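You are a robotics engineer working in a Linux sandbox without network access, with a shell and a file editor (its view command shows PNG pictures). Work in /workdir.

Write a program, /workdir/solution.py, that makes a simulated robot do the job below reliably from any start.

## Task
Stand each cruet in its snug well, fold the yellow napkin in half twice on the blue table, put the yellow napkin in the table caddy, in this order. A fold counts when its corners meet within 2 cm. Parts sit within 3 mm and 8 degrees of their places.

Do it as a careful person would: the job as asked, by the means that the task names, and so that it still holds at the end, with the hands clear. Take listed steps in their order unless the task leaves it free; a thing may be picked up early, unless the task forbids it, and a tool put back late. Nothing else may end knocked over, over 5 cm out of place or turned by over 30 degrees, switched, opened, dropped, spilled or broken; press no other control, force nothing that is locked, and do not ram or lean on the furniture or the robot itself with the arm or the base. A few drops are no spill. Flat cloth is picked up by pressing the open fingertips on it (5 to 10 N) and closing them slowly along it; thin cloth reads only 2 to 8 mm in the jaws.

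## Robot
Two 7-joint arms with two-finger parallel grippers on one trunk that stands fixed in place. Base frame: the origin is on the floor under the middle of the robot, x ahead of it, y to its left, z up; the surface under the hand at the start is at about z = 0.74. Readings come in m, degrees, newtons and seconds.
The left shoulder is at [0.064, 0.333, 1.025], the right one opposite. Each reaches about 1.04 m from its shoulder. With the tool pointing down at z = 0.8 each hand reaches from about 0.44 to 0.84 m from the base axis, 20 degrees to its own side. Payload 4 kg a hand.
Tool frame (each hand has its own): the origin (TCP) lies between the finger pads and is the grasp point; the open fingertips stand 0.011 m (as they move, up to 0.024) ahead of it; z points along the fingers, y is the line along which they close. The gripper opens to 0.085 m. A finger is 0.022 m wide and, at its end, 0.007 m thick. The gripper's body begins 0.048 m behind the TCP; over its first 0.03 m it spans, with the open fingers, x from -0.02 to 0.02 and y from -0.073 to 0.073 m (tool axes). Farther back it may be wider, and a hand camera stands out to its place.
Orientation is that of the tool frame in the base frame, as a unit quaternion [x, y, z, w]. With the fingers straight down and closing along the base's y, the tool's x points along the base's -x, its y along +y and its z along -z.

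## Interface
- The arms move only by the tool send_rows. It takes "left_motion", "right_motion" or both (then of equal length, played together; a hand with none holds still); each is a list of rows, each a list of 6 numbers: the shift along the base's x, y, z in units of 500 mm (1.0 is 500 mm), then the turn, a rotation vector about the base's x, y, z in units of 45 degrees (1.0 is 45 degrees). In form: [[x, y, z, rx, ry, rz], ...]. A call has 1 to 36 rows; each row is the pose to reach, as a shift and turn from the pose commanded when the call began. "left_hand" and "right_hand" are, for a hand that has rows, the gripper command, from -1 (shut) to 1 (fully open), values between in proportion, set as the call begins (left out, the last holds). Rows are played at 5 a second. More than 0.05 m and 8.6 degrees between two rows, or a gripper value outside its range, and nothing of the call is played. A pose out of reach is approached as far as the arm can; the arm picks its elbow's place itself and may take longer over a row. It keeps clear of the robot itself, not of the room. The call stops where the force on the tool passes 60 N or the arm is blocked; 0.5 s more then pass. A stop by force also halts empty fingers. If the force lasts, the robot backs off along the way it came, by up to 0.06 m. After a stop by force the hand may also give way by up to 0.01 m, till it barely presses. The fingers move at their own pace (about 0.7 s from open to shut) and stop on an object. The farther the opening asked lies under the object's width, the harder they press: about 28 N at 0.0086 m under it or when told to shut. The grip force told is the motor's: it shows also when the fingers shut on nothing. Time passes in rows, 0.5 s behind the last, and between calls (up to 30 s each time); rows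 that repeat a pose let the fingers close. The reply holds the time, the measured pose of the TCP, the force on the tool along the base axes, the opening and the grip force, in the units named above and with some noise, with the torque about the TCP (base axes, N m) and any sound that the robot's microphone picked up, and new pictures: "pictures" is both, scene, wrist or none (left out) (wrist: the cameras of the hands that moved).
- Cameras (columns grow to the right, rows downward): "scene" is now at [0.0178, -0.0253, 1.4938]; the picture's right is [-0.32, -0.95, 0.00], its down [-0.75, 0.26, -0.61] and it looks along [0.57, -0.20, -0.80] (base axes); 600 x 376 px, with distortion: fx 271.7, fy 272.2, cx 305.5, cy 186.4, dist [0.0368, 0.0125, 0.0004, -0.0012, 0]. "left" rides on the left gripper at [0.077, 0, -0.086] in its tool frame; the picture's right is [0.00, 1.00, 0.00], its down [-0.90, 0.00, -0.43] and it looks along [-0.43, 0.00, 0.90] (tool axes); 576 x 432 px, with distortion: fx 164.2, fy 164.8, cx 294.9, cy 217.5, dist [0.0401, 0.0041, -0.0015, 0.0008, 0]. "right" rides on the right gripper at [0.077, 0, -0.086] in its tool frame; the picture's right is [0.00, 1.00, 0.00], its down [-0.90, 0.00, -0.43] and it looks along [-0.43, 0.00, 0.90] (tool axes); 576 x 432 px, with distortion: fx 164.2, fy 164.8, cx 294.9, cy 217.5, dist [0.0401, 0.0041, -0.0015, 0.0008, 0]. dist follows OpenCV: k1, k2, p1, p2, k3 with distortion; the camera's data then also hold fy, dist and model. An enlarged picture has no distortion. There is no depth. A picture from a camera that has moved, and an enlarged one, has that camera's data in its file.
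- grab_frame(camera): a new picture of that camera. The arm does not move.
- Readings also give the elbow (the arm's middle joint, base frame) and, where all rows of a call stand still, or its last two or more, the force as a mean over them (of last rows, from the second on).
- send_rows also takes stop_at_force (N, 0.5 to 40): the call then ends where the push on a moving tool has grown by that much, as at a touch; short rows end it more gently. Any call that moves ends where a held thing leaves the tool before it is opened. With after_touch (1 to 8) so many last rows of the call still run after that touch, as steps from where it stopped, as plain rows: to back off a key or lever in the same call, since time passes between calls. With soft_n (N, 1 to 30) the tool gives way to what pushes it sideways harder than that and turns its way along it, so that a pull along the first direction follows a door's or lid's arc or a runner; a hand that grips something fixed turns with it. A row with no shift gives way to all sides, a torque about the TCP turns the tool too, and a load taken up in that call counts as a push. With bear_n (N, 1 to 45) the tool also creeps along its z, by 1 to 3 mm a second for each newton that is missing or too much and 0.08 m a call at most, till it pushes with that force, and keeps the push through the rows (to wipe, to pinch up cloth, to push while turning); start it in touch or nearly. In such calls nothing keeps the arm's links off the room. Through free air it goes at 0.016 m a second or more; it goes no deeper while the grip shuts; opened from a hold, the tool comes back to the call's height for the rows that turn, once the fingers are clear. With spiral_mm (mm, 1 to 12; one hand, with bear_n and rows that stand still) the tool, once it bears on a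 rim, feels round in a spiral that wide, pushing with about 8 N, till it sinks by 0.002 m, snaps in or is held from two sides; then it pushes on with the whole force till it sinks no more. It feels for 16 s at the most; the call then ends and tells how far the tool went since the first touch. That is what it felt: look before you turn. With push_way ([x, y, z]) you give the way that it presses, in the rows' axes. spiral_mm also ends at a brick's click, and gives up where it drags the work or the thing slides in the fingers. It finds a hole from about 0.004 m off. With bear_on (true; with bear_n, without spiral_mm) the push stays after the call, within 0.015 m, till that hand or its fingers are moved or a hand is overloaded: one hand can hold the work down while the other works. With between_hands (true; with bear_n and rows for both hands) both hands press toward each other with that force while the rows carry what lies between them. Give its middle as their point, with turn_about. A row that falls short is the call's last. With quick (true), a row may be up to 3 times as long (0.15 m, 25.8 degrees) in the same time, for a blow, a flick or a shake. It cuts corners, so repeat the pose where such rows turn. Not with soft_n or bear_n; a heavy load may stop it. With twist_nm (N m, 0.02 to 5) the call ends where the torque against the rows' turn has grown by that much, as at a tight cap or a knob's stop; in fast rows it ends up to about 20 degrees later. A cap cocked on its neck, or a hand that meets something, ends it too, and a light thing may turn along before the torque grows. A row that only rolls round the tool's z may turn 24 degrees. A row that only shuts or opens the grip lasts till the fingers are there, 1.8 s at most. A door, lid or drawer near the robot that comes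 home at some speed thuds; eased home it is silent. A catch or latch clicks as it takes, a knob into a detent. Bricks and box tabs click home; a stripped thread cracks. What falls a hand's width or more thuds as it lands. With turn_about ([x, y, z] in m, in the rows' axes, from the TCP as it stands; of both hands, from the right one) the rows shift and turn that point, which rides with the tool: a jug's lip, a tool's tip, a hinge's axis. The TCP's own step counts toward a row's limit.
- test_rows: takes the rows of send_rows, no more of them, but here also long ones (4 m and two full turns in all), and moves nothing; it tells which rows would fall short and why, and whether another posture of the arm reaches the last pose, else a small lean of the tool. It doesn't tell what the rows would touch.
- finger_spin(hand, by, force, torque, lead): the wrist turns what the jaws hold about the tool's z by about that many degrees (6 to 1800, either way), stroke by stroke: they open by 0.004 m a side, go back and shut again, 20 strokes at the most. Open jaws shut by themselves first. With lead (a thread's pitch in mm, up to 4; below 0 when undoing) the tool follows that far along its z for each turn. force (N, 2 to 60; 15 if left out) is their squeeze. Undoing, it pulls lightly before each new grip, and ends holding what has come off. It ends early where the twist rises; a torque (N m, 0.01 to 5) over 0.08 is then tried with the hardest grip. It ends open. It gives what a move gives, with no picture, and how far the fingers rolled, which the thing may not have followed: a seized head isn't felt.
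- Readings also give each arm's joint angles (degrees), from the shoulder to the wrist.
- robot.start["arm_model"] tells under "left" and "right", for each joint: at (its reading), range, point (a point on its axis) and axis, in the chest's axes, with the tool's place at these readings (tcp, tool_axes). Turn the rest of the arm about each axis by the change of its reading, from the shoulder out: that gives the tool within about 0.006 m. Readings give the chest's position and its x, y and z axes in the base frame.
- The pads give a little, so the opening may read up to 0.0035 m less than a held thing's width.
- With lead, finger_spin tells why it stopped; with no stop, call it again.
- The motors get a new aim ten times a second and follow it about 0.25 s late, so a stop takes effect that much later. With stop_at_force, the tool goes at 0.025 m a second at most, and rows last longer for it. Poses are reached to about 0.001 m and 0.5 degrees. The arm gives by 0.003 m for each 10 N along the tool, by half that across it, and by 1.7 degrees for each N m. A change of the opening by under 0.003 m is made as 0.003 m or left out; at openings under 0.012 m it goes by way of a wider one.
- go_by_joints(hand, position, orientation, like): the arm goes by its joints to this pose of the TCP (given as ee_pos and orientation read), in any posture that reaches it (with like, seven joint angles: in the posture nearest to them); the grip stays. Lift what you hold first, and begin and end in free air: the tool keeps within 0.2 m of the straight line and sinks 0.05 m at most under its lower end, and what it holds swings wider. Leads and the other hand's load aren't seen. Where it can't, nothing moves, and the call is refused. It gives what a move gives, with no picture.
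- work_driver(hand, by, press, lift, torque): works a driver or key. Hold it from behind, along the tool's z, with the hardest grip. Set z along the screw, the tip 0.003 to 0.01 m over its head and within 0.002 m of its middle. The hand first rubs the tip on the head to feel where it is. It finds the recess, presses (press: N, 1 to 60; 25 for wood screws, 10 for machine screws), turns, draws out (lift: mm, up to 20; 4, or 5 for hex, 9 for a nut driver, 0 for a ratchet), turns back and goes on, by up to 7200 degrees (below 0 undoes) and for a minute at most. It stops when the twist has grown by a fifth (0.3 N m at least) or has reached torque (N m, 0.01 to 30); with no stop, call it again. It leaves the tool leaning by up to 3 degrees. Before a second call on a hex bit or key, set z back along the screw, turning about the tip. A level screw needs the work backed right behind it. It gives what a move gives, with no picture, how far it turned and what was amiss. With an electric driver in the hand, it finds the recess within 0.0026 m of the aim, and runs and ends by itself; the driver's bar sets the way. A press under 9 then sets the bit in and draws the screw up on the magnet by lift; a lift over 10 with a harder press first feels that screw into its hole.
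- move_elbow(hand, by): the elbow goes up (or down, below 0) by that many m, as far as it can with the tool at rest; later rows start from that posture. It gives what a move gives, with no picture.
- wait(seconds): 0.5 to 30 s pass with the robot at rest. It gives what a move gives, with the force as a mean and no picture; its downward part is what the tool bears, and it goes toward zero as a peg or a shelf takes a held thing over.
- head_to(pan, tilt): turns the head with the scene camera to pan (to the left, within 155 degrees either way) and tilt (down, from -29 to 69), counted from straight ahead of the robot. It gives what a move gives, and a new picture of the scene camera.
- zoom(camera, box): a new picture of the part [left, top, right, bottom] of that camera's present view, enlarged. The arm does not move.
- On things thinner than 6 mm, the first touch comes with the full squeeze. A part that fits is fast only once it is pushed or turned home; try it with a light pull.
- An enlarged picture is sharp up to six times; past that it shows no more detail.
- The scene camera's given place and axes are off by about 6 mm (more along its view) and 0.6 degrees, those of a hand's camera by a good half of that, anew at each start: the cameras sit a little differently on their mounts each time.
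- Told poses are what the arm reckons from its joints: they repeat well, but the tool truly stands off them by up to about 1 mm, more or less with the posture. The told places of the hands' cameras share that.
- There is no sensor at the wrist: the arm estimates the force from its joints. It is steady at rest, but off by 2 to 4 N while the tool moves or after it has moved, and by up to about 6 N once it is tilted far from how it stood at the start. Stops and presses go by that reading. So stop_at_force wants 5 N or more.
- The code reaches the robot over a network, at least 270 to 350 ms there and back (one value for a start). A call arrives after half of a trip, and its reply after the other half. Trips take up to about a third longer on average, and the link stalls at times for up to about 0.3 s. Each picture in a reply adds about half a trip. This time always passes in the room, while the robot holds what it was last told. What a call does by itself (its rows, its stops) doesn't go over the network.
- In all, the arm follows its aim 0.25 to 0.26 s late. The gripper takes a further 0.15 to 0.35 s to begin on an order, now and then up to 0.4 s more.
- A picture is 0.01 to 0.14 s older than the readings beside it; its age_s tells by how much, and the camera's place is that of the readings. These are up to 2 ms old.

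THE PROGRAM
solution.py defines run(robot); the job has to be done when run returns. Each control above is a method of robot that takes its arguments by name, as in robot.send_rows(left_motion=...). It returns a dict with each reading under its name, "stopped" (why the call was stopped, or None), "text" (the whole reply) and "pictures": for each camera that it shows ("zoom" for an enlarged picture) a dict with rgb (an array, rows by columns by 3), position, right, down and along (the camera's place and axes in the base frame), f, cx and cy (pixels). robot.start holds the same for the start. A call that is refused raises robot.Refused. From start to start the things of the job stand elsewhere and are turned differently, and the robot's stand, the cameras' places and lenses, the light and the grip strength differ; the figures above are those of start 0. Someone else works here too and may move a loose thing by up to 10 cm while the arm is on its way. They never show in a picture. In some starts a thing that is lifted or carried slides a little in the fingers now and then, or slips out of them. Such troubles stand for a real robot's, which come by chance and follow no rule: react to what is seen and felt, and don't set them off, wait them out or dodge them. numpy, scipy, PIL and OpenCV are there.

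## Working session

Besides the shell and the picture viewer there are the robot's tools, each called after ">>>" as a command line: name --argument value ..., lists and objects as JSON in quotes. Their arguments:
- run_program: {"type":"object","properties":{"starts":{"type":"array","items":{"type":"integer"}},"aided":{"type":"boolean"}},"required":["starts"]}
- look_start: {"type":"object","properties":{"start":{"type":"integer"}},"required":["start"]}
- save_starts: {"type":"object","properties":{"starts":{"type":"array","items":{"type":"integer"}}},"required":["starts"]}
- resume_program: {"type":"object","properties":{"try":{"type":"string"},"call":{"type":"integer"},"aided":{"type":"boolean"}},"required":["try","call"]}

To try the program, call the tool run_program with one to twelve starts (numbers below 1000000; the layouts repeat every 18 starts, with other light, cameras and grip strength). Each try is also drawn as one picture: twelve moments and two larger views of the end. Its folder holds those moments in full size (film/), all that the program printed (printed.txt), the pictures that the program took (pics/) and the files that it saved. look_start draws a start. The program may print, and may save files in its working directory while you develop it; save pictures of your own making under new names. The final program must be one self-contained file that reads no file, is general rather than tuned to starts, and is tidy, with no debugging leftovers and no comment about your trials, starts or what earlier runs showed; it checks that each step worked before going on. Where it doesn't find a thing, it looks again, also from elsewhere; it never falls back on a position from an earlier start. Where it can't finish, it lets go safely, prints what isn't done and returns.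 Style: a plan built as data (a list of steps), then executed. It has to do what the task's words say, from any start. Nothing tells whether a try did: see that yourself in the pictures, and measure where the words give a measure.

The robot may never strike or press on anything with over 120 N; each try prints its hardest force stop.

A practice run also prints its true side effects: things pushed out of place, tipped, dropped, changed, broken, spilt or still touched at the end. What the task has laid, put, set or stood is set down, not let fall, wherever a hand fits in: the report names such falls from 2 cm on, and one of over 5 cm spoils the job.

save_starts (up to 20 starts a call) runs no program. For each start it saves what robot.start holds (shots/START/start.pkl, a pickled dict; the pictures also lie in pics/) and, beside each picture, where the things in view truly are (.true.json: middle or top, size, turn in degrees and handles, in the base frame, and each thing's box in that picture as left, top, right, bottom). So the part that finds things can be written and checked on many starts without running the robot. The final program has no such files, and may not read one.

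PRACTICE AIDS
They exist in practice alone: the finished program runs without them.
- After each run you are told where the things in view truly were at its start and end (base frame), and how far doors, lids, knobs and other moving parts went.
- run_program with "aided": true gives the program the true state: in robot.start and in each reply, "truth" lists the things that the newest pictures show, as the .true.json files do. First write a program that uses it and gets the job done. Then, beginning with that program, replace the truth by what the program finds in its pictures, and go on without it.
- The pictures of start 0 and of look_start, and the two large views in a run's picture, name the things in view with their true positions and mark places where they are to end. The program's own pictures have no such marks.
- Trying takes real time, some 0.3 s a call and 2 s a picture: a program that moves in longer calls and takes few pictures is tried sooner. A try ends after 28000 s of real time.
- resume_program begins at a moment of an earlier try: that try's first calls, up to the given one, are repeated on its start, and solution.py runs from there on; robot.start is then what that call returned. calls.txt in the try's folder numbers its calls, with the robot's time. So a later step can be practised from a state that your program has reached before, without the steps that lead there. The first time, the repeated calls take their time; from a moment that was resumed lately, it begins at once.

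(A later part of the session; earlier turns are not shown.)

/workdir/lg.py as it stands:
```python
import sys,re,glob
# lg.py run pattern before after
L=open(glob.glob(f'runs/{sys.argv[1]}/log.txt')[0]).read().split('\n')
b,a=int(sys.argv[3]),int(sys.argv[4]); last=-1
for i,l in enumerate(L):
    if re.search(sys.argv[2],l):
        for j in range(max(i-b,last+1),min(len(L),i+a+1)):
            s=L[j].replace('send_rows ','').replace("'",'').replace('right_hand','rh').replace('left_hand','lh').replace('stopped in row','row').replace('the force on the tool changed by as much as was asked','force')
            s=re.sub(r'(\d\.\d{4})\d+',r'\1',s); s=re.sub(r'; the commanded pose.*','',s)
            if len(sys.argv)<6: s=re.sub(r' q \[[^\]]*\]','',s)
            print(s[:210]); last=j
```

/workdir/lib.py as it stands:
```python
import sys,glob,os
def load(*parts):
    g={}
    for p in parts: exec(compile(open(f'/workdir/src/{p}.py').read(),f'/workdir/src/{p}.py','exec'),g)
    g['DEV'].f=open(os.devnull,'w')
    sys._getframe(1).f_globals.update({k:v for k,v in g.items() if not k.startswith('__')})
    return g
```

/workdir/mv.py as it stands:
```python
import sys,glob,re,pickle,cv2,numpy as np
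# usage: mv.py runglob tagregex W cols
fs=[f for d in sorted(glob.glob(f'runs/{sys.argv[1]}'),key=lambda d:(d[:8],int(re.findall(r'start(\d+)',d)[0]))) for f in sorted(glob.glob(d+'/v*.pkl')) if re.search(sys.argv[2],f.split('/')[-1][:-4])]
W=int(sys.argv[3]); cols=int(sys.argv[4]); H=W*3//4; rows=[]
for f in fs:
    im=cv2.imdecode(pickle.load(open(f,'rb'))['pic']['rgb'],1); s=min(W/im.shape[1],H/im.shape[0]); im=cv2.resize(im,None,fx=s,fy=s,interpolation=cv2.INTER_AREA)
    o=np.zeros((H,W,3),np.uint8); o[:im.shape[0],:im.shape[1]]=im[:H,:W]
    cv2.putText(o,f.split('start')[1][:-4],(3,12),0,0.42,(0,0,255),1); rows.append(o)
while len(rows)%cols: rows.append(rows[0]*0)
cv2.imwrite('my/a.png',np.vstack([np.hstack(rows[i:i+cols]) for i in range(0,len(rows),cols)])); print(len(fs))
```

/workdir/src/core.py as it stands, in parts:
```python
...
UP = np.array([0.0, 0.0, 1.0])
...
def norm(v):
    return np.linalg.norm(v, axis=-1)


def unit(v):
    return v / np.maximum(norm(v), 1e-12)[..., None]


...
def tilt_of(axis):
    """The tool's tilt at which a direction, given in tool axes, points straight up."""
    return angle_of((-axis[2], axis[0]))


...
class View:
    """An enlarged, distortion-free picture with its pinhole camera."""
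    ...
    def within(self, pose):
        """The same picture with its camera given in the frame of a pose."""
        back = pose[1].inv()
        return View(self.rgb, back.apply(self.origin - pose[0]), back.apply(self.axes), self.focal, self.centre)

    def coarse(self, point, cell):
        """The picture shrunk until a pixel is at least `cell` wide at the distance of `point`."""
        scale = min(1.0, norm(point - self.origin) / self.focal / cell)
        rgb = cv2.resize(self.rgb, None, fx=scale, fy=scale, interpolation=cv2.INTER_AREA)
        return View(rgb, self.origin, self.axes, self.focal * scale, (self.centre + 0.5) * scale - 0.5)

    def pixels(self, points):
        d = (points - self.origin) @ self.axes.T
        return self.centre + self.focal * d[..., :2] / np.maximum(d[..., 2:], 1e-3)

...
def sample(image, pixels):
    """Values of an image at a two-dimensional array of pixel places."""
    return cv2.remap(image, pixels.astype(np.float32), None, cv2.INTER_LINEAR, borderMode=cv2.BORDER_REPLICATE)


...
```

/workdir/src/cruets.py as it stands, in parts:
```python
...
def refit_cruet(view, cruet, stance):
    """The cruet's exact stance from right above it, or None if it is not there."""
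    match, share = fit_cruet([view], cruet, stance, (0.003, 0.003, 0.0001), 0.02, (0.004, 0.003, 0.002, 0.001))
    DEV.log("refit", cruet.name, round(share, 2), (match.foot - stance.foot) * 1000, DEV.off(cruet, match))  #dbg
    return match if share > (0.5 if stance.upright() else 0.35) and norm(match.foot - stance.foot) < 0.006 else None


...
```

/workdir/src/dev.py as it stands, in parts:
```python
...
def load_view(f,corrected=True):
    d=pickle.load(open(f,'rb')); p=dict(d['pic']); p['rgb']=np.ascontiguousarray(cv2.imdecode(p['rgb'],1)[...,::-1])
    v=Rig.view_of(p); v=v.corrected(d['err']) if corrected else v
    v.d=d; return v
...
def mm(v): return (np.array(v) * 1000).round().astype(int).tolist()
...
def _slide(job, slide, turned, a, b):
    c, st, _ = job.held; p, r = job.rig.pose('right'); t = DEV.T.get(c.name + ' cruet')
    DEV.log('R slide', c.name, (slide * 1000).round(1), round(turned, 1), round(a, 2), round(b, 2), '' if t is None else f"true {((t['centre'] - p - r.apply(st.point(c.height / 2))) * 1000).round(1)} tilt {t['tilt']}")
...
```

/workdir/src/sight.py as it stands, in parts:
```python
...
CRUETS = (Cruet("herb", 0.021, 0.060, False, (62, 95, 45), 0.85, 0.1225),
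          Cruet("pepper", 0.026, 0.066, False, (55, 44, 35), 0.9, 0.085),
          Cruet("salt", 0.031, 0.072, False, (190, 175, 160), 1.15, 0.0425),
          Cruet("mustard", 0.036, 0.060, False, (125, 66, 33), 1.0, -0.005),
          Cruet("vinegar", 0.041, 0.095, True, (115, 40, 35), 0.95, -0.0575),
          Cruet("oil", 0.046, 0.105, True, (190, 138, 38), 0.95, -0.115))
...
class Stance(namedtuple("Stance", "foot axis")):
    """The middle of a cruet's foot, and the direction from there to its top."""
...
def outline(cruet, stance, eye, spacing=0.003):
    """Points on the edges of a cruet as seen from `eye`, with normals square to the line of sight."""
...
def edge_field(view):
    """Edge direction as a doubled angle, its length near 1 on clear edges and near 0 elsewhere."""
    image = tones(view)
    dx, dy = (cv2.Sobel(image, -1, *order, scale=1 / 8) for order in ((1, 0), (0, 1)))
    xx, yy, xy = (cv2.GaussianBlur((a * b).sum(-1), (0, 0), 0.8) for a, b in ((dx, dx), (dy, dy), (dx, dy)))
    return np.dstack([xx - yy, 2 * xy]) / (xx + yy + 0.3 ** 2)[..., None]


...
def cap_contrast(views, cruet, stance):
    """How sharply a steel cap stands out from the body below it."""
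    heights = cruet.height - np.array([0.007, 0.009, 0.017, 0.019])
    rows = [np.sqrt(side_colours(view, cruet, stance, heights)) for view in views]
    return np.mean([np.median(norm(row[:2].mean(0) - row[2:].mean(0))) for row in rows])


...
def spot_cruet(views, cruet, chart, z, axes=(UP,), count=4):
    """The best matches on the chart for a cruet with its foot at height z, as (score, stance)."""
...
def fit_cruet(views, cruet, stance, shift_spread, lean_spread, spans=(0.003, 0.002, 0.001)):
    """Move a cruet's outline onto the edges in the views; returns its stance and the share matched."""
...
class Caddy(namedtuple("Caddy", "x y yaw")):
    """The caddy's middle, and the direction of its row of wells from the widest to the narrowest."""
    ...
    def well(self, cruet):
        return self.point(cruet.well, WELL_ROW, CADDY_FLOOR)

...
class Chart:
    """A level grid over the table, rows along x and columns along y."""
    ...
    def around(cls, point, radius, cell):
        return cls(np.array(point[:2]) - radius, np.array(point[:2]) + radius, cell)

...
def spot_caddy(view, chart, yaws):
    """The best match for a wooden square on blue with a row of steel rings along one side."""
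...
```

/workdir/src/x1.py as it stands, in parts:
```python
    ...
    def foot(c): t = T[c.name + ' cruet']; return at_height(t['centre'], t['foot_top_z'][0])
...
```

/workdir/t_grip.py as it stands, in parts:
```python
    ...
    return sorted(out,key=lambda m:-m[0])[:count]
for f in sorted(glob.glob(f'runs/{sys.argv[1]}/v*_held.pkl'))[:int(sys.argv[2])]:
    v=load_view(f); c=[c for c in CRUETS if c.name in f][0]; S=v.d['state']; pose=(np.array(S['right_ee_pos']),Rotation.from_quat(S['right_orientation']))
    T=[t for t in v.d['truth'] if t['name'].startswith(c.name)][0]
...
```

```bash
cd /workdir; for d in runs/032_start* runs/031_start*; do echo -n "${d:5}: "; grep "^R fold" $d/log.txt | sed 's/R fold //' | tr '\n' '|' | cut -c1-230; echo; done | grep -v '^$' | head -40; python mv.py "034_start4" "(mustard|pepper)_(held|slide)|over" 360 4
```

```text
032_start217: [354, 172] c1-c0 [7, -3, 1] c2-c3 [-6, -5, 4]|[180, 180] c1-c0 [8, -6, 0] c2-c3 [-4, 5, 11] c3-c0 [2, -5, 1] spread 17|[178, 174] c1-c0 [8, -5, 0] c2-c3 [-1, 3, 11] c3-c0 [5, -3, 1] spread 14|
032_start218: [353, 169] c1-c0 [-2, -3, 0] c2-c3 [-10, -4, 0]|[181, 180] c1-c0 [12, 1, 0] c2-c3 [-4, 12, 1] c3-c0 [3, -6, 1] spread 14|[178, 176] c1-c0 [13, 3, 0] c2-c3 [-1, 9, 2] c3-c0 [8, -5, 1] spread 13|
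032_start219: [355, 171] c1-c0 [7, -2, 1] c2-c3 [-5, -2, 6]|[181, 181] c1-c0 [5, -8, -1] c2-c3 [-6, 13, 12] c3-c0 [9, -8, 1] spread 19|[178, 176] c1-c0 [11, -9, -1] c2-c3 [-3, 11, 12] c3-c0 [9, -3, 3] spread 24|
032_start222: [350, 168] c1-c0 [3, -4, 1] c2-c3 [-4, -6, 1]|[178, 175] c1-c0 [10, -3, 0] c2-c3 [-3, 7, 2] c3-c0 [1, -5, 2] spread 14|[209, 184] c1-c0 [11, 1, 0] c2-c3 [-1, 4, 1] c3-c0 [7, -2, 2] spread 11|
032_start223: [355, 171] c1-c0 [0, -4, 1] c2-c3 [-5, -6, 2]|[182, 180] c1-c0 [12, 1, 0] c2-c3 [-6, 8, 1] c3-c0 [4, -2, 2] spread 15|[179, 176] c1-c0 [11, 4, 0] c2-c3 [-3, 4, 1] c3-c0 [7, 1, 2] spread 12|
032_start224: 
032_start226: [351, 172] c1-c0 [-1, 4, 1] c2-c3 [-3, -2, 1]|[179, 178] c1-c0 [4, 2, 0] c2-c3 [-1, 8, 1] c3-c0 [-3, -5, 2] spread 10|[177, 172] c1-c0 [6, 3, -1] c2-c3 [4, 6, 1] c3-c0 [1, -3, 1] spread 8|
032_start227: [351, 169] c1-c0 [2, -3, 1] c2-c3 [-3, -5, 1]|[181, 178] c1-c0 [12, 1, -1] c2-c3 [-5, 7, 1] c3-c0 [5, 1, 0] spread 14|[178, 174] c1-c0 [12, 2, -1] c2-c3 [-2, 5, 1] c3-c0 [9, 2, 1] spread 12|
032_start230: [350, 169] c1-c0 [6, -3, 1] c2-c3 [-3, -4, 1]|[178, 174] c1-c0 [9, -3, 0] c2-c3 [-2, 4, 1] c3-c0 [-1, -4, 2] spread 13|[177, 170] c1-c0 [9, -4, 0] c2-c3 [1, 2, 2] c3-c0 [4, -3, 1] spread 10|
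032_start231: [354, 172] c1-c0 [9, -1, 1] c2-c3 [-4, -1, 1]|[181, 179] c1-c0 [10, -3, 0] c2-c3 [-2, 6, 1] c3-c0 [4, -2, 1] spread 11|
032_start233: [351, 169] c1-c0 [5, -3, 1] c2-c3 [-3, -6, 1]|[179, 178] c1-c0 [10, -2, 0] c2-c3 [-4, 4, 2] c3-c0 [0, -2, 1] spread 15|[176, 173] c1-c0 [11, 0, 0] c2-c3 [-1, 3, 3] c3-c0 [4, -1, 1] spread 11|
032_start252: [356, 171] c1-c0 [5, -3, 1] c2-c3 [-4, -3, 1]|[182, 177] c1-c0 [12, 0, 0] c2-c3 [-5, 8, 1] c3-c0 [3, -4, 1] spread 15|[177, 171] c1-c0 [13, 0, 0] c2-c3 [-3, 5, 1] c3-c0 [6, -3, 2] spread 13|
031_start216: [355, 169] c1-c0 [6, -1, 1] c2-c3 [-5, -4, 2]|[183, 178] c1-c0 [14, 2, 0] c2-c3 [-4, 8, 1] c3-c0 [4, 0, 2] spread 16|
031_start217: [354, 171] c1-c0 [6, -2, 1] c2-c3 [-3, -4, 1]|[182, 177] c1-c0 [4, -7, -1] c2-c3 [0, 7, 2] c3-c0 [5, -1, 1] spread 14|
031_start229: [352, 170] c1-c0 [6, -3, 1] c2-c3 [-4, -3, 1]|[182, 172] c1-c0 [10, -2, 0] c2-c3 [-1, 7, 2] c3-c0 [3, -4, 1] spread 10|
031_start234: [353, 170] c1-c0 [7, -2, 1] c2-c3 [-3, -4, 2]|[181, 176] c1-c0 [11, -2, 0] c2-c3 [-2, 7, 1] c3-c0 [2, -4, 2] spread 12|
031_start235: [354, 171] c1-c0 [7, -3, 1] c2-c3 [-4, -5, 1]|[179, 177] c1-c0 [9, -3, 0] c2-c3 [-2, 5, 2] c3-c0 [-1, -4, 1] spread 13|
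031_start247: [353, 170] c1-c0 [7, -2, 1] c2-c3 [-5, -3, 1]|[179, 177] c1-c0 [10, -4, 0] c2-c3 [-1, 9, 0] c3-c0 [1, -5, 3] spread 13|
031_start252: 
031_start253: [354, 172] c1-c0 [9, -2, 1] c2-c3 [-1, -5, 2]|[182, 175] c1-c0 [10, -3, 0] c2-c3 [-2, 2, 3] c3-c0 [5, -1, 1] spread 10|
031_start265: [354, 170] c1-c0 [5, -3, 1] c2-c3 [-5, -4, 1]|[180, 178] c1-c0 [11, -2, -1] c2-c3 [-3, 9, 0] c3-c0 [3, -4, 1] spread 13|
031_start270: [354, 170] c1-c0 [7, -2, 1] c2-c3 [-3, -4, 2]|[180, 176] c1-c0 [8, -4, 0] c2-c3 [-5, 7, 1] c3-c0 [-1, -8, 2] spread 15|
031_start271: [353, 170] c1-c0 [6, -2, 1] c2-c3 [-7, -5, 1]|[182, 173] c1-c0 [11, -1, 0] c2-c3 [-2, 9, 1] c3-c0 [5, -7, 1] spread 11|
031_start283: [353, 171] c1-c0 [7, -1, 1] c2-c3 [-5, -3, 1]|[183, 175] c1-c0 [12, -1, 0] c2-c3 [-4, 8, 1] c3-c0 [6, -2, 1] spread 12|
32
```

View /workdir/my/a.png

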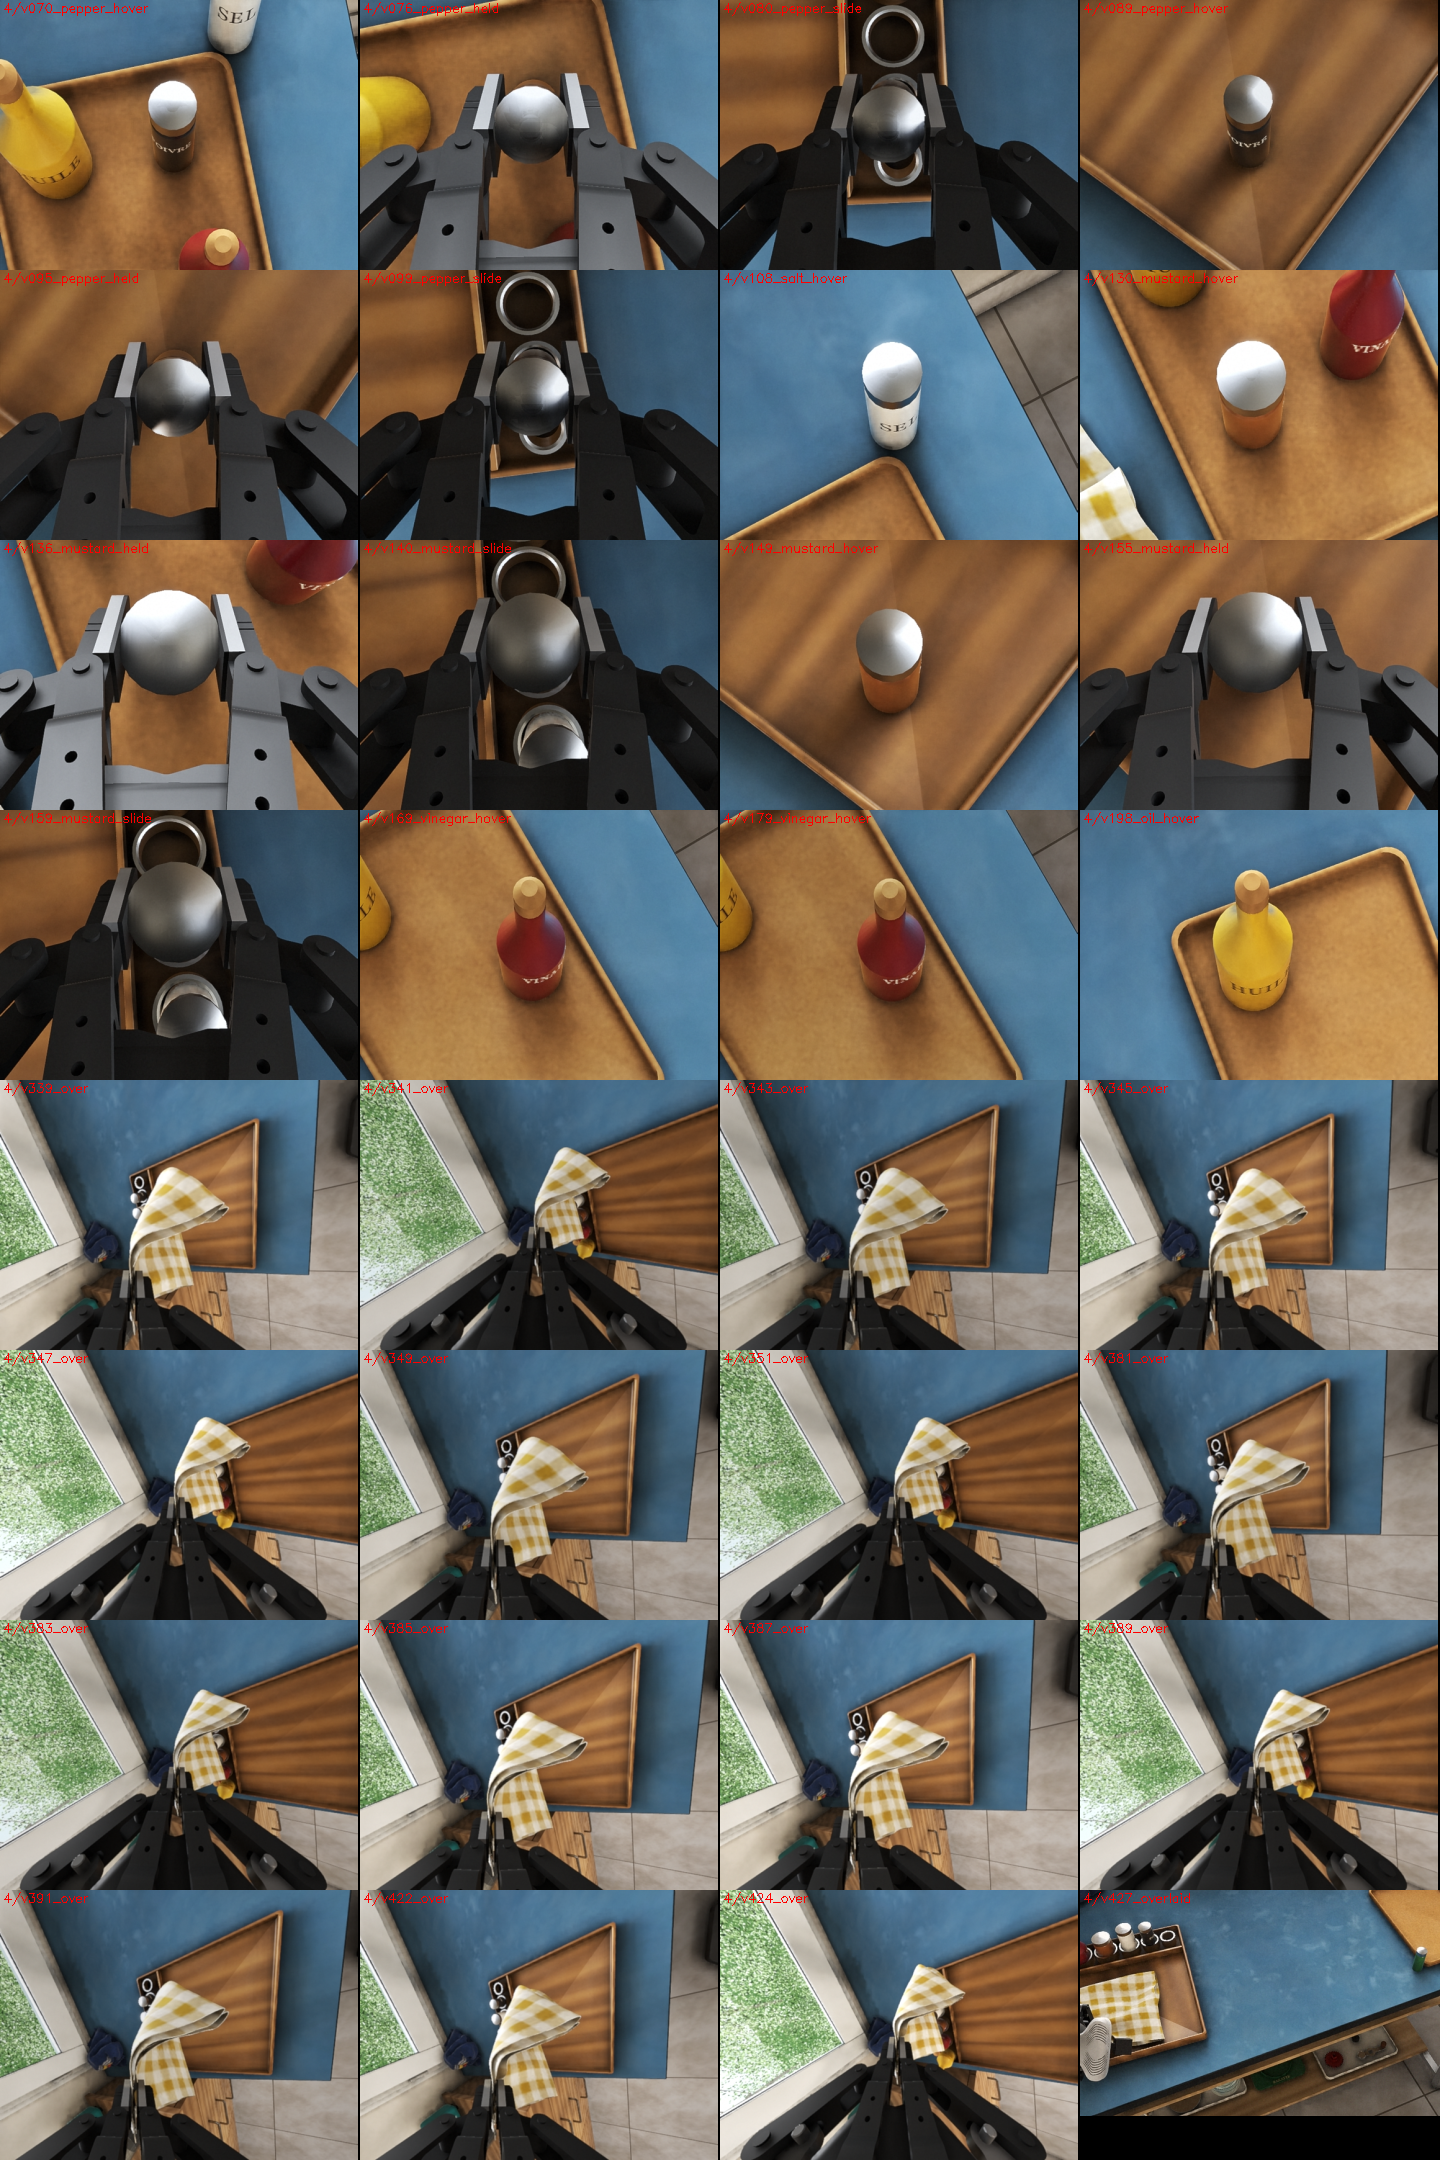

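```bash
cd /workdir; python lg.py 034_start4 "vinegar cruet is no longer" 9 0 | cut -c1-170; grep -h "^refit" runs/03[34]*/log.txt runs/029*/log.txt | awk '{print $2, $3}' | sort | awk '{a[$1]=a[$1]" "$2} END{for(k in a) print k, substr(a[k],1,150)}'
cat > t_cad.py <<'EOF'
from lib import *
load('core','dev','sight','seen','cruets')
for f in sorted(glob.glob('runs/03[24]_start*/v*_over.pkl')):
    v=load_view(f); T=[t for t in v.d['truth'] if t['name']=='table caddy' and 'centre' in t]
    if not T: print(f,'no truth'); continue
    c=Caddy(*T[0]['centre'][:2],T[0]['yaw']); chart=Chart.around(c,0.32,0.002)
    b,s=spot_caddy(v,chart,c.yaw+np.arange(-21,22,1.5))
    print(f[5:],mm(np.array(b[:2])-c[:2]),round(b.yaw-c.yaw,1),round(s,2))
EOF
python t_cad.py | head -50
```

```text
164 t 455.9 {rh: 1.0} right [0.7573, -0.0596, 0.9005] F [0.7, 0.1, -1.0] gap 0.0851 
165 zoom right mustard_stood
sight mustard 0.95 0.87 [-0.607  2.711  0.034] err [-1.  -0.1  0. ]
PLAN vinegar 0.0091 46
166 t 457.6 {} right [0.7575, -0.0595, 0.93] F [1.1, -1.0, -3.0] gap 0.0851 
167 go_by_joints t 465.9 {hand: right} right [0.4766, -0.5735, 0.9368] F [0.6, -0.3, -0.7] gap 0.0851 
168 t 467.0 {rh: 1.0} right [0.4766, -0.5736, 0.9367] F [0.5, -0.2, -0.6] gap 0.0851 
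169 zoom right vinegar_hover
sight vinegar 0.89 0.42 [ 5.4303 -3.4227  0.0403] err [ 4.7 -2.9  0.2]
R FAIL stand cruet 5 of 6 in its well the vinegar cruet is no longer where it was
mustard  0.34 0.58 0.6 0.61 0.65 0.66 0.71 0.81 0.85 0.85 0.85 0.86 0.87 0.87 0.88 0.88 0.88 0.89 0.89 0.9 0.9 0.9 0.9 0.9 0.91 0.91 0.91 0.91 0.92 0.92 0.92 
herb  0.54 0.59 0.62 0.63 0.66 0.69 0.78 0.8 0.81 0.81 0.81 0.82 0.82 0.83 0.84 0.87 0.88 0.89 0.89 0.89 0.89 0.89 0.89 0.9 0.9 0.91 0.92 0.92 0.92 0.92 0.
oil  0.6 0.65 0.7 0.7 0.71 0.72 0.74 0.74 0.75 0.77 0.77 0.78 0.79 0.81 0.81 0.82 0.82 0.83 0.83 0.85 0.85 0.85 0.85 0.85 0.86 0.86 0.87 0.87 0.87 0.87 0.
vinegar  0.54 0.57 0.74 0.77 0.77 0.78 0.79 0.79 0.8 0.81 0.81 0.81 0.81 0.82 0.82 0.82 0.82 0.82 0.83 0.83 0.84 0.85 0.85 0.85 0.86 0.86 0.86 0.87 0.88 0.88 
salt  0.41 0.5 0.54 0.54 0.56 0.59 0.59 0.6 0.6 0.61 0.61 0.64 0.68 0.73 0.75 0.75 0.84 0.85 0.85 0.85 0.86 0.88 0.88 0.88 0.89 0.89 0.89 0.9 0.9 0.92 0.92
pepper  0.47 0.54 0.56 0.56 0.59 0.62 0.62 0.62 0.64 0.65 0.65 0.7 0.71 0.72 0.73 0.76 0.76 0.77 0.77 0.78 0.78 0.8 0.8 0.8 0.8 0.81 0.82 0.82 0.83 0.83 0.84
032_start217/v157_over.pkl [4, -2] 0.0 1.55
032_start217/v159_over.pkl [2, 0] 0.0 1.05
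032_start218/v145_over.pkl [0, -2] 0.0 1.69
032_start218/v147_over.pkl [0, -2] 0.0 0.94
032_start219/v145_over.pkl [0, -2] 0.0 1.66
032_start219/v147_over.pkl [0, -2] 0.0 1.14
032_start222/v145_over.pkl [2, -6] 0.0 1.84
032_start222/v147_over.pkl [0, -6] 0.0 1.24
032_start223/v147_over.pkl [-4, -8] 0.0 1.5
032_start223/v149_over.pkl [-6, -8] -1.5 1.09
032_start226/v154_over.pkl [-2, 2] 0.0 1.77
032_start226/v156_over.pkl [-2, 2] 0.0 0.95
032_start227/v145_over.pkl [0, -10] 0.0 2.05
032_start227/v147_over.pkl [-2, -10] 0.0 1.21
032_start230/v147_over.pkl [6, -2] 0.0 1.48
032_start230/v149_over.pkl [6, -4] 0.0 0.97
032_start233/v145_over.pkl [10, -2] 0.0 1.48
032_start233/v147_over.pkl [8, -2] 0.0 1.2
032_start252/v145_over.pkl [2, 0] 0.0 2.01
032_start252/v147_over.pkl [2, 0] 0.0 0.92
034_start4/v339_over.pkl [2, -2] 1.5 0.82
034_start4/v341_over.pkl [36, -4] 1.5 0.47
034_start4/v343_over.pkl [2, -2] 1.5 0.95
034_start4/v345_over.pkl [2, -2] 1.5 0.95
034_start4/v347_over.pkl [34, -6] 1.5 0.47
034_start4/v349_over.pkl [4, -2] 1.5 0.96
034_start4/v351_over.pkl [38, -4] 1.5 0.47
034_start4/v381_over.pkl [6, 0] 0.0 0.98
034_start4/v383_over.pkl [40, -6] 0.0 0.51
034_start4/v385_over.pkl [6, 0] 0.0 0.95
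034_start4/v387_over.pkl [2, -2] 1.5 0.92
034_start4/v389_over.pkl [40, -6] 0.0 0.5
034_start4/v391_over.pkl [6, 0] 0.0 0.98
034_start4/v422_over.pkl [2, -2] 1.5 0.92
034_start4/v424_over.pkl [10, -2] 1.5 0.47
```

```bash
cd /workdir; cat > t_well.py <<'EOF'
from lib import *
import collections
load('core','dev','sight','seen','cruets')
G=collections.defaultdict(list)
for f in sorted(glob.glob('runs/03[34]_start*/v*_stood.pkl')+glob.glob('runs/029_start*/v*_stood.pkl')):
    v=load_view(f); T={t['name']:t for t in v.d['truth'] if 'centre' in t}
    if 'table caddy' not in T: continue
    t=T['table caddy']; cad=Caddy(*t['centre'][:2],t['yaw']); name=f.split('_')[-2]; k=[c.name for c in CRUETS].index(name)
    for c in CRUETS[k:k+2]:
        st=Stance(cad.well(c),UP); tr=T.get(c.name+' cruet'); inw=tr is not None and norm(np.array(tr['centre'][:2])-st.foot[:2])<0.006
        ms=spot_cruet([v],c,Chart.around(st.foot,0.005,0.001),st.foot[2],[UP],2)
        sc,sh,cap=0,0,0
        if ms:
            sc,m=ms[0]; m,sh=fit_cruet([v],c,m,(0.003,0.003,0.0001),0.02); cap=cap_contrast([v],c,m)
        G[c.name,inw].append((round(float(sc),2),round(sh,2)))
for k in sorted(G): print(k,len(G[k]),sorted(G[k],reverse=not k[1])[:10])
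EOF
python t_well.py | head -20
```

```text
('herb', np.True_) 16 [(0.8, 0.71), (0.8, 0.82), (0.81, 0.78), (0.81, 0.79), (0.83, 0.82), (0.84, 0.78), (0.85, 0.85), (0.87, 0.75), (0.87, 0.78), (0.88, 0.76)]
('mustard', np.False_) 17 [(0.75, 0.46), (0.74, 0.44), (0.7, 0.6), (0.66, 0.4), (0.54, 0.54), (0.47, 0.48), (0.44, 0.52), (0.41, 0.47), (0.35, 0.45), (0.31, 0.42)]
('mustard', np.True_) 17 [(0.78, 0.78), (0.81, 0.79), (0.82, 0.81), (0.84, 0.81), (0.86, 0.78), (0.91, 0.82), (0.93, 0.79), (0.93, 0.82), (0.93, 0.84), (0.94, 0.8)]
('oil', np.False_) 15 [(0.41, 0.55), (0.38, 0.35), (0.36, 0.33), (0.33, 0.37), (0.31, 0.3), (0.0, 0), (0.0, 0), (0.0, 0), (0.0, 0), (0.0, 0)]
('oil', np.True_) 18 [(0.52, 0.4), (0.97, 0.78), (0.98, 0.76), (0.99, 0.83), (0.99, 0.83), (1.0, 0.75), (1.04, 0.57), (1.06, 0.77), (1.06, 0.8), (1.06, 0.81)]
('pepper', np.False_) 16 [(0.65, 0.54), (0.65, 0.49), (0.64, 0.61), (0.63, 0.55), (0.61, 0.47), (0.6, 0.54), (0.6, 0.45), (0.58, 0.46), (0.57, 0.49), (0.57, 0.49)]
('pepper', np.True_) 16 [(0.84, 0.77), (0.87, 0.82), (0.88, 0.82), (0.89, 0.86), (0.91, 0.83), (0.91, 0.88), (0.93, 0.83), (0.95, 0.77), (0.95, 0.81), (0.95, 0.82)]
('salt', np.False_) 13 [(0.75, 0.46), (0.73, 0.5), (0.72, 0.58), (0.67, 0.43), (0.61, 0.5), (0.57, 0.45), (0.54, 0.45), (0.5, 0.39), (0.44, 0.52), (0.44, 0.32)]
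('salt', np.True_) 20 [(0.72, 0.61), (0.74, 0.58), (0.89, 0.73), (0.96, 0.8), (0.99, 0.79), (0.99, 0.8), (1.0, 0.8), (1.0, 0.82), (1.0, 0.84), (1.02, 0.79)]
('vinegar', np.False_) 14 [(0.59, 0.61), (0.54, 0.56), (0.45, 0.46), (0.44, 0.51), (0.42, 0.5), (0.0, 0), (0.0, 0), (0.0, 0), (0.0, 0), (0.0, 0)]
('vinegar', np.True_) 19 [(0.45, 0.44), (0.46, 0.43), (0.52, 0.41), (0.63, 0.74), (0.7, 0.41), (0.7, 0.74), (0.76, 0.7), (0.77, 0.54), (0.78, 0.72), (0.78, 0.75)]
```

```bash
cd /workdir; for f in runs/0{29,33,34}_start*/log.txt; do grep -A1 "zoom right .*_stood" $f | grep "^sight" | sed "s|^|${f:5:12} |"; done | awk '{print $4+$5, $0}' | sort -n | head -14 | cut -c1-150; echo; for f in runs/0{29,33,34}_start*/log.txt; do grep -A1 "zoom right .*_\(hover\|fallen\)" $f | grep "^sight" | sed "s|^|${f:5:12} |"; done | awk '{print $4+$5, $0}' | sort -n | head -24 | cut -c1-150
```

```text
1.38 029_start6/l sight vinegar 0.62 0.76 [ 1.0548 -1.1796  0.0109] err [ 0.5 -0.9  0.5]
1.39 029_start13/ sight vinegar 0.73 0.66 [ 0.4081 -0.2181 -0.0268] err [1.1 0.4 0.5]
1.42 029_start2/l sight vinegar 0.69 0.73 [ 3.825   0.2887 -0.0042] err [ 1.8 -1.3  0.5]
1.48 029_start12/ sight vinegar 0.82 0.66 [ 2.2696 -0.8017  0.0406] err [-0.3 -1.   0.5]
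1.49 029_start1/l sight vinegar 0.78 0.71 [ 1.4755 -0.0907  0.0249] err [ 1.9 -0.2  0.5]
1.49 029_start14/ sight vinegar 0.77 0.72 [-1.8983  0.7347  0.005 ] err [-1.4  0.2  0.5]
1.5 029_start15/ sight vinegar 0.79 0.71 [ 1.4419 -0.4285  0.0367] err [ 1.9 -0.6  0.5]
1.5 033_start2/l sight vinegar 0.78 0.72 [ 2.3259 -0.3163 -0.0096] err [ 1.  -1.9  0.5]
1.52 029_start10/ sight vinegar 0.79 0.73 [-0.0862  0.5984  0.0051] err [-0.6 -0.8  0.5]
1.52 029_start8/l sight vinegar 0.77 0.75 [-1.1289  0.5196 -0.0078] err [-0.9 -0.1  0.5]
1.53 029_start6/l sight herb 0.79 0.74 [ 2.3866 -0.9959  0.0112] err [ 2.1 -0.8  0. ]
1.54 034_start4/l sight vinegar 0.82 0.72 [-1.6975  1.8345 -0.0043] err [-1.2 -0.5  0.5]
1.55 029_start16/ sight vinegar 0.8 0.75 [ 0.9038 -0.7022 -0.008 ] err [-0.3 -0.8  0.5]
1.56 029_start13/ sight oil 1.0 0.56 [-0.4481  0.3174  0.0735] err [2.1 0.4 0.6]

0.99 033_start2/l sight mustard 0.57 0.42 [-9.5813 -7.2027 -0.0081] err [12.   6.4 12. ]
1.05 029_start7/l sight vinegar 0.53 0.52 [-5.1059 -3.6772 -0.0006] err [-112.5  756.2   27.2]
1.1 029_start7/l sight vinegar 0.53 0.57 [-5.2134 -3.97    0.0117] err [-112.7  756.    27.1]
1.14 029_start7/l sight vinegar 0.54 0.6 [-5.0865 -4.2238  0.0061] err [-112.6  755.8   27.3]
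1.14 033_start0/l sight herb 0.66 0.48 [-1.5977 -0.1495 -0.1419] err [23447.6  9303.2 60731.9]
1.17 029_start7/l sight vinegar 0.59 0.58 [-1.5209 -2.4416 -0.0028] err [-112.2  754.6   27.7]
1.23 033_start0/l sight herb 0.68 0.55 [-1.3285  2.3772 -0.5006] err [23447.   9303.4 60735.1]
1.28 033_start4/l sight salt 0.73 0.55 [-2.2539 -3.4633  0.3562] err [-189.3  290.6  -20.1]
1.31 034_start4/l sight vinegar 0.89 0.42 [ 5.4303 -3.4227  0.0403] err [ 4.7 -2.9  0.2]
1.33 033_start2/l sight vinegar 0.89 0.44 [ 5.1417 -1.4136  0.0418] err [ 6.8 -3.2 -0.3]
1.37 033_start0/l sight herb 0.77 0.6 [-2.4303  2.063  -0.2354] err [23455.5  9297.8 60735.7]
1.38 033_start4/l sight salt 0.79 0.59 [-0.3455  0.1788  0.0743] err [-205.7  351.6   -9.5]
1.4 033_start4/l sight salt 0.89 0.51 [ 2.4838  1.6154 -0.2655] err [-183.6  482.1  -15.6]
1.41 033_start4/l sight salt 0.86 0.55 [-2.1281 -4.7946  1.1353] err [-192.   244.2  -19.9]
1.42 033_start4/l sight salt 0.88 0.54 [-0.9657 -3.0146  0.3259] err [-198.5  431.2  -15.8]
1.48 029_start16/ sight herb 0.69 0.79 [-0.0726  0.0698 -0.0185] err [-0.1 -0.4  0.8]
1.48 033_start3/l sight pepper 0.85 0.63 [-0.491   0.8146 -0.0251] err [-1.5  2.3  4.1]
1.48 033_start4/l sight salt 0.91 0.57 [-1.4699 -1.4742  0.0425] err [-198.4  432.   -16.6]
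1.5 029_start16/ sight vinegar 0.69 0.81 [-0.4346 -0.7236 -0.0391] err [-0.8  0.2  1. ]
1.52 033_start4/l sight salt 0.93 0.59 [ 0.1968 -0.4969  0.841 ] err [-186.   483.7  -26. ]
1.54 029_start14/ sight herb 0.72 0.82 [ 0.3309 -0.3734 -0.0085] err [-1.4  1.4  0.8]
1.55 033_start2/l sight mustard 0.91 0.64 [-2.7175  2.2138 -1.7955] err [ 2.8  0.9 -4.7]
1.56 029_start2/l sight pepper 0.79 0.77 [0.2944 0.2736 0.0005] err [-0.2 -0.6 -0.4]
1.58 033_start4/l sight salt 0.88 0.7 [-3.2072 -1.4624  0.6746] err [-138.5  304.5  -24.6]
```

```bash
cd /workdir; cat > t_slide.py <<'EOF'
from lib import *
import collections,re
load('core','dev','sight','seen','cruets')
def pose(v): s=v.d['state']; return np.array(s['right_ee_pos']),Rotation.from_quat(s['right_orientation'])
def agree(v,c,st):
    v=v.coarse(st.foot,0.0004); pts,nr=outline(c,st,v.origin,0.0015)
    along=v.pixels(pts+1e-4*np.cross(nr,unit(pts-v.origin)))-v.pixels(pts); a=2*np.arctan2(along[:,0],-along[:,1])
    return (sample(edge_field(v),v.pixels(pts)[None])[0]*np.stack([np.cos(a),np.sin(a)],-1)).sum(-1),pts
for d in sorted(glob.glob('runs/03[34]_start*')):
    fs=sorted(glob.glob(d+'/v*_held.pkl')+glob.glob(d+'/v*_slide.pkl'))
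    for a,b in zip(fs,fs[1:]):
        if not(a.endswith('held.pkl') and b.endswith('slide.pkl')): continue
        va,vb=load_view(a),load_view(b); name=a.split('_')[-2]; c=[c for c in CRUETS if c.name==name][0]
        t=[t for t in va.d['truth'] if t['name']==name+' cruet'][0]; p,r=pose(va)
        st=Stance(np.array(t['centre'])-UP*c.height/2,UP); st=refit_cruet(va,c,st) or st
        st=Stance(r.inv().apply(st.foot-p),r.inv().apply(UP)); wa,wb=va.within(pose(va)),vb.within(pose(vb))
        s0,sh=fit_cruet([wa],c,st,(0.004,0.001,0.004),3)
        A,pts=agree(wa,c,s0); good=(A>0.6)&(np.abs(pts[:,1])<0.36*c.diameter)
        def m(s):
            B=agree(wb,c,s0)[0] if s is None else None
            if s is not None:
                v=View(wb.rgb,wb.origin+s,wb.axes,wb.focal,wb.centre); vv=v.coarse(s0.foot,0.0004); nr=outline(c,s0,wa.origin,0.0015)[1]
                along=vv.pixels(pts+1e-4*np.cross(nr,unit(pts-vv.origin)))-vv.pixels(pts); an=2*np.arctan2(along[:,0],-along[:,1])
                B=(sample(edge_field(vv),vv.pixels(pts)[None])[0]*np.stack([np.cos(an),np.sin(an)],-1)).sum(-1)
            return round(float(np.clip(B[good],0,1).mean()),2)
        print(b[5:-4],round(tilt_of(st.axis)),good.sum(),m(np.zeros(3)),'| slid',[m(st.axis*k) for k in (0.002,0.004,0.007,0.012,0.02)],'x',[m(np.array([k,0,0])) for k in (-0.004,0.004)])
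EOF
python t_slide.py | head -50
```

```text
033_start1/v044_herb_slide 46 20 0.42 | slid [0.49, 0.51, 0.49, 0.12, 0.04] x [0.35, 0.21]
033_start1/v083_pepper_slide 46 28 0.76 | slid [0.79, 0.64, 0.24, 0.08, 0.05] x [0.25, 0.1]
033_start1/v102_salt_slide 30 49 0.68 | slid [0.58, 0.57, 0.52, 0.41, 0.45] x [0.41, 0.19]
033_start1/v141_mustard_slide 22 58 0.84 | slid [0.63, 0.5, 0.52, 0.29, 0.37] x [0.32, 0.16]
033_start1/v160_vinegar_slide 30 111 0.71 | slid [0.68, 0.65, 0.64, 0.62, 0.63] x [0.48, 0.18]
033_start1/v216_oil_slide 30 142 0.86 | slid [0.8, 0.77, 0.75, 0.72, 0.69] x [0.61, 0.07]
033_start2/v062_herb_slide 14 24 0.75 | slid [0.71, 0.19, 0.21, 0.23, 0.35] x [0.34, 0.06]
033_start2/v081_pepper_slide 14 18 0.57 | slid [0.12, 0.05, 0.51, 0.25, 0.09] x [0.14, 0.07]
033_start2/v138_salt_slide 14 48 0.78 | slid [0.32, 0.26, 0.3, 0.29, 0.22] x [0.11, 0.26]
033_start2/v158_mustard_slide 22 48 0.19 | slid [0.21, 0.23, 0.21, 0.18, 0.24] x [0.21, 0.14]
033_start2/v223_mustard_slide 14 50 0.67 | slid [0.38, 0.34, 0.38, 0.21, 0.31] x [0.21, 0.05]
033_start2/v308_vinegar_slide 30 120 0.61 | slid [0.62, 0.63, 0.63, 0.59, 0.55] x [0.61, 0.11]
033_start2/v328_oil_slide 30 147 0.52 | slid [0.52, 0.52, 0.51, 0.5, 0.49] x [0.15, 0.09]
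033_start2/v349_oil_slide 30 146 0.55 | slid [0.58, 0.59, 0.57, 0.56, 0.54] x [0.61, 0.08]
033_start3/v042_herb_slide 30 30 0.57 | slid [0.48, 0.42, 0.41, 0.42, 0.49] x [0.42, 0.15]
033_start3/v081_pepper_slide 22 30 0.6 | slid [0.62, 0.6, 0.57, 0.43, 0.27] x [0.2, 0.27]
033_start3/v100_pepper_slide 22 28 0.83 | slid [0.6, 0.42, 0.33, 0.39, 0.18] x [0.17, 0.33]
033_start3/v119_salt_slide 14 47 0.67 | slid [0.46, 0.36, 0.4, 0.22, 0.13] x [0.28, 0.1]
033_start3/v173_mustard_slide 14 55 0.8 | slid [0.54, 0.36, 0.34, 0.19, 0.13] x [0.2, 0.09]
033_start3/v192_vinegar_slide 30 129 0.64 | slid [0.63, 0.65, 0.63, 0.6, 0.56] x [0.52, 0.14]
033_start3/v231_oil_slide 54 143 0.56 | slid [0.56, 0.55, 0.53, 0.53, 0.55] x [0.19, 0.6]
033_start5/v042_herb_slide 14 31 0.71 | slid [0.25, 0.13, 0.3, 0.21, 0.36] x [0.18, 0.02]
033_start5/v114_pepper_slide 14 23 0.54 | slid [0.7, 0.52, 0.32, 0.3, 0.21] x [0.52, 0.21]
033_start5/v134_salt_slide 22 49 0.28 | slid [0.42, 0.49, 0.49, 0.6, 0.5] x [0.57, 0.06]
033_start5/v173_mustard_slide 30 117 0.38 | slid [0.44, 0.44, 0.42, 0.47, 0.54] x [0.72, 0.01]
033_start5/v192_vinegar_slide 30 128 0.35 | slid [0.36, 0.38, 0.37, 0.38, 0.35] x [0.57, 0.06]
033_start5/v232_oil_slide 30 148 0.56 | slid [0.57, 0.57, 0.61, 0.64, 0.62] x [0.6, 0.05]
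034_start4/v080_pepper_slide 30 110 0.6 | slid [0.67, 0.75, 0.79, 0.79, 0.75] x [0.6, 0.02]
034_start4/v099_pepper_slide 30 86 0.75 | slid [0.77, 0.74, 0.65, 0.57, 0.42] x [0.68, 0.03]
034_start4/v120_salt_slide 54 83 0.6 | slid [0.55, 0.51, 0.5, 0.48, 0.47] x [0.37, 0.46]
034_start4/v140_mustard_slide 46 116 0.77 | slid [0.75, 0.73, 0.73, 0.73, 0.72] x [0.04, 0.25]
034_start4/v159_mustard_slide 46 96 0.83 | slid [0.73, 0.71, 0.72, 0.74, 0.72] x [0.06, 0.28]
034_start4/v189_vinegar_slide 46 90 0.51 | slid [0.46, 0.4, 0.33, 0.28, 0.22] x [0.23, 0.19]
034_start4/v208_oil_slide 38 69 0.49 | slid [0.47, 0.41, 0.24, 0.08, 0.02] x [0.11, 0.08]
```

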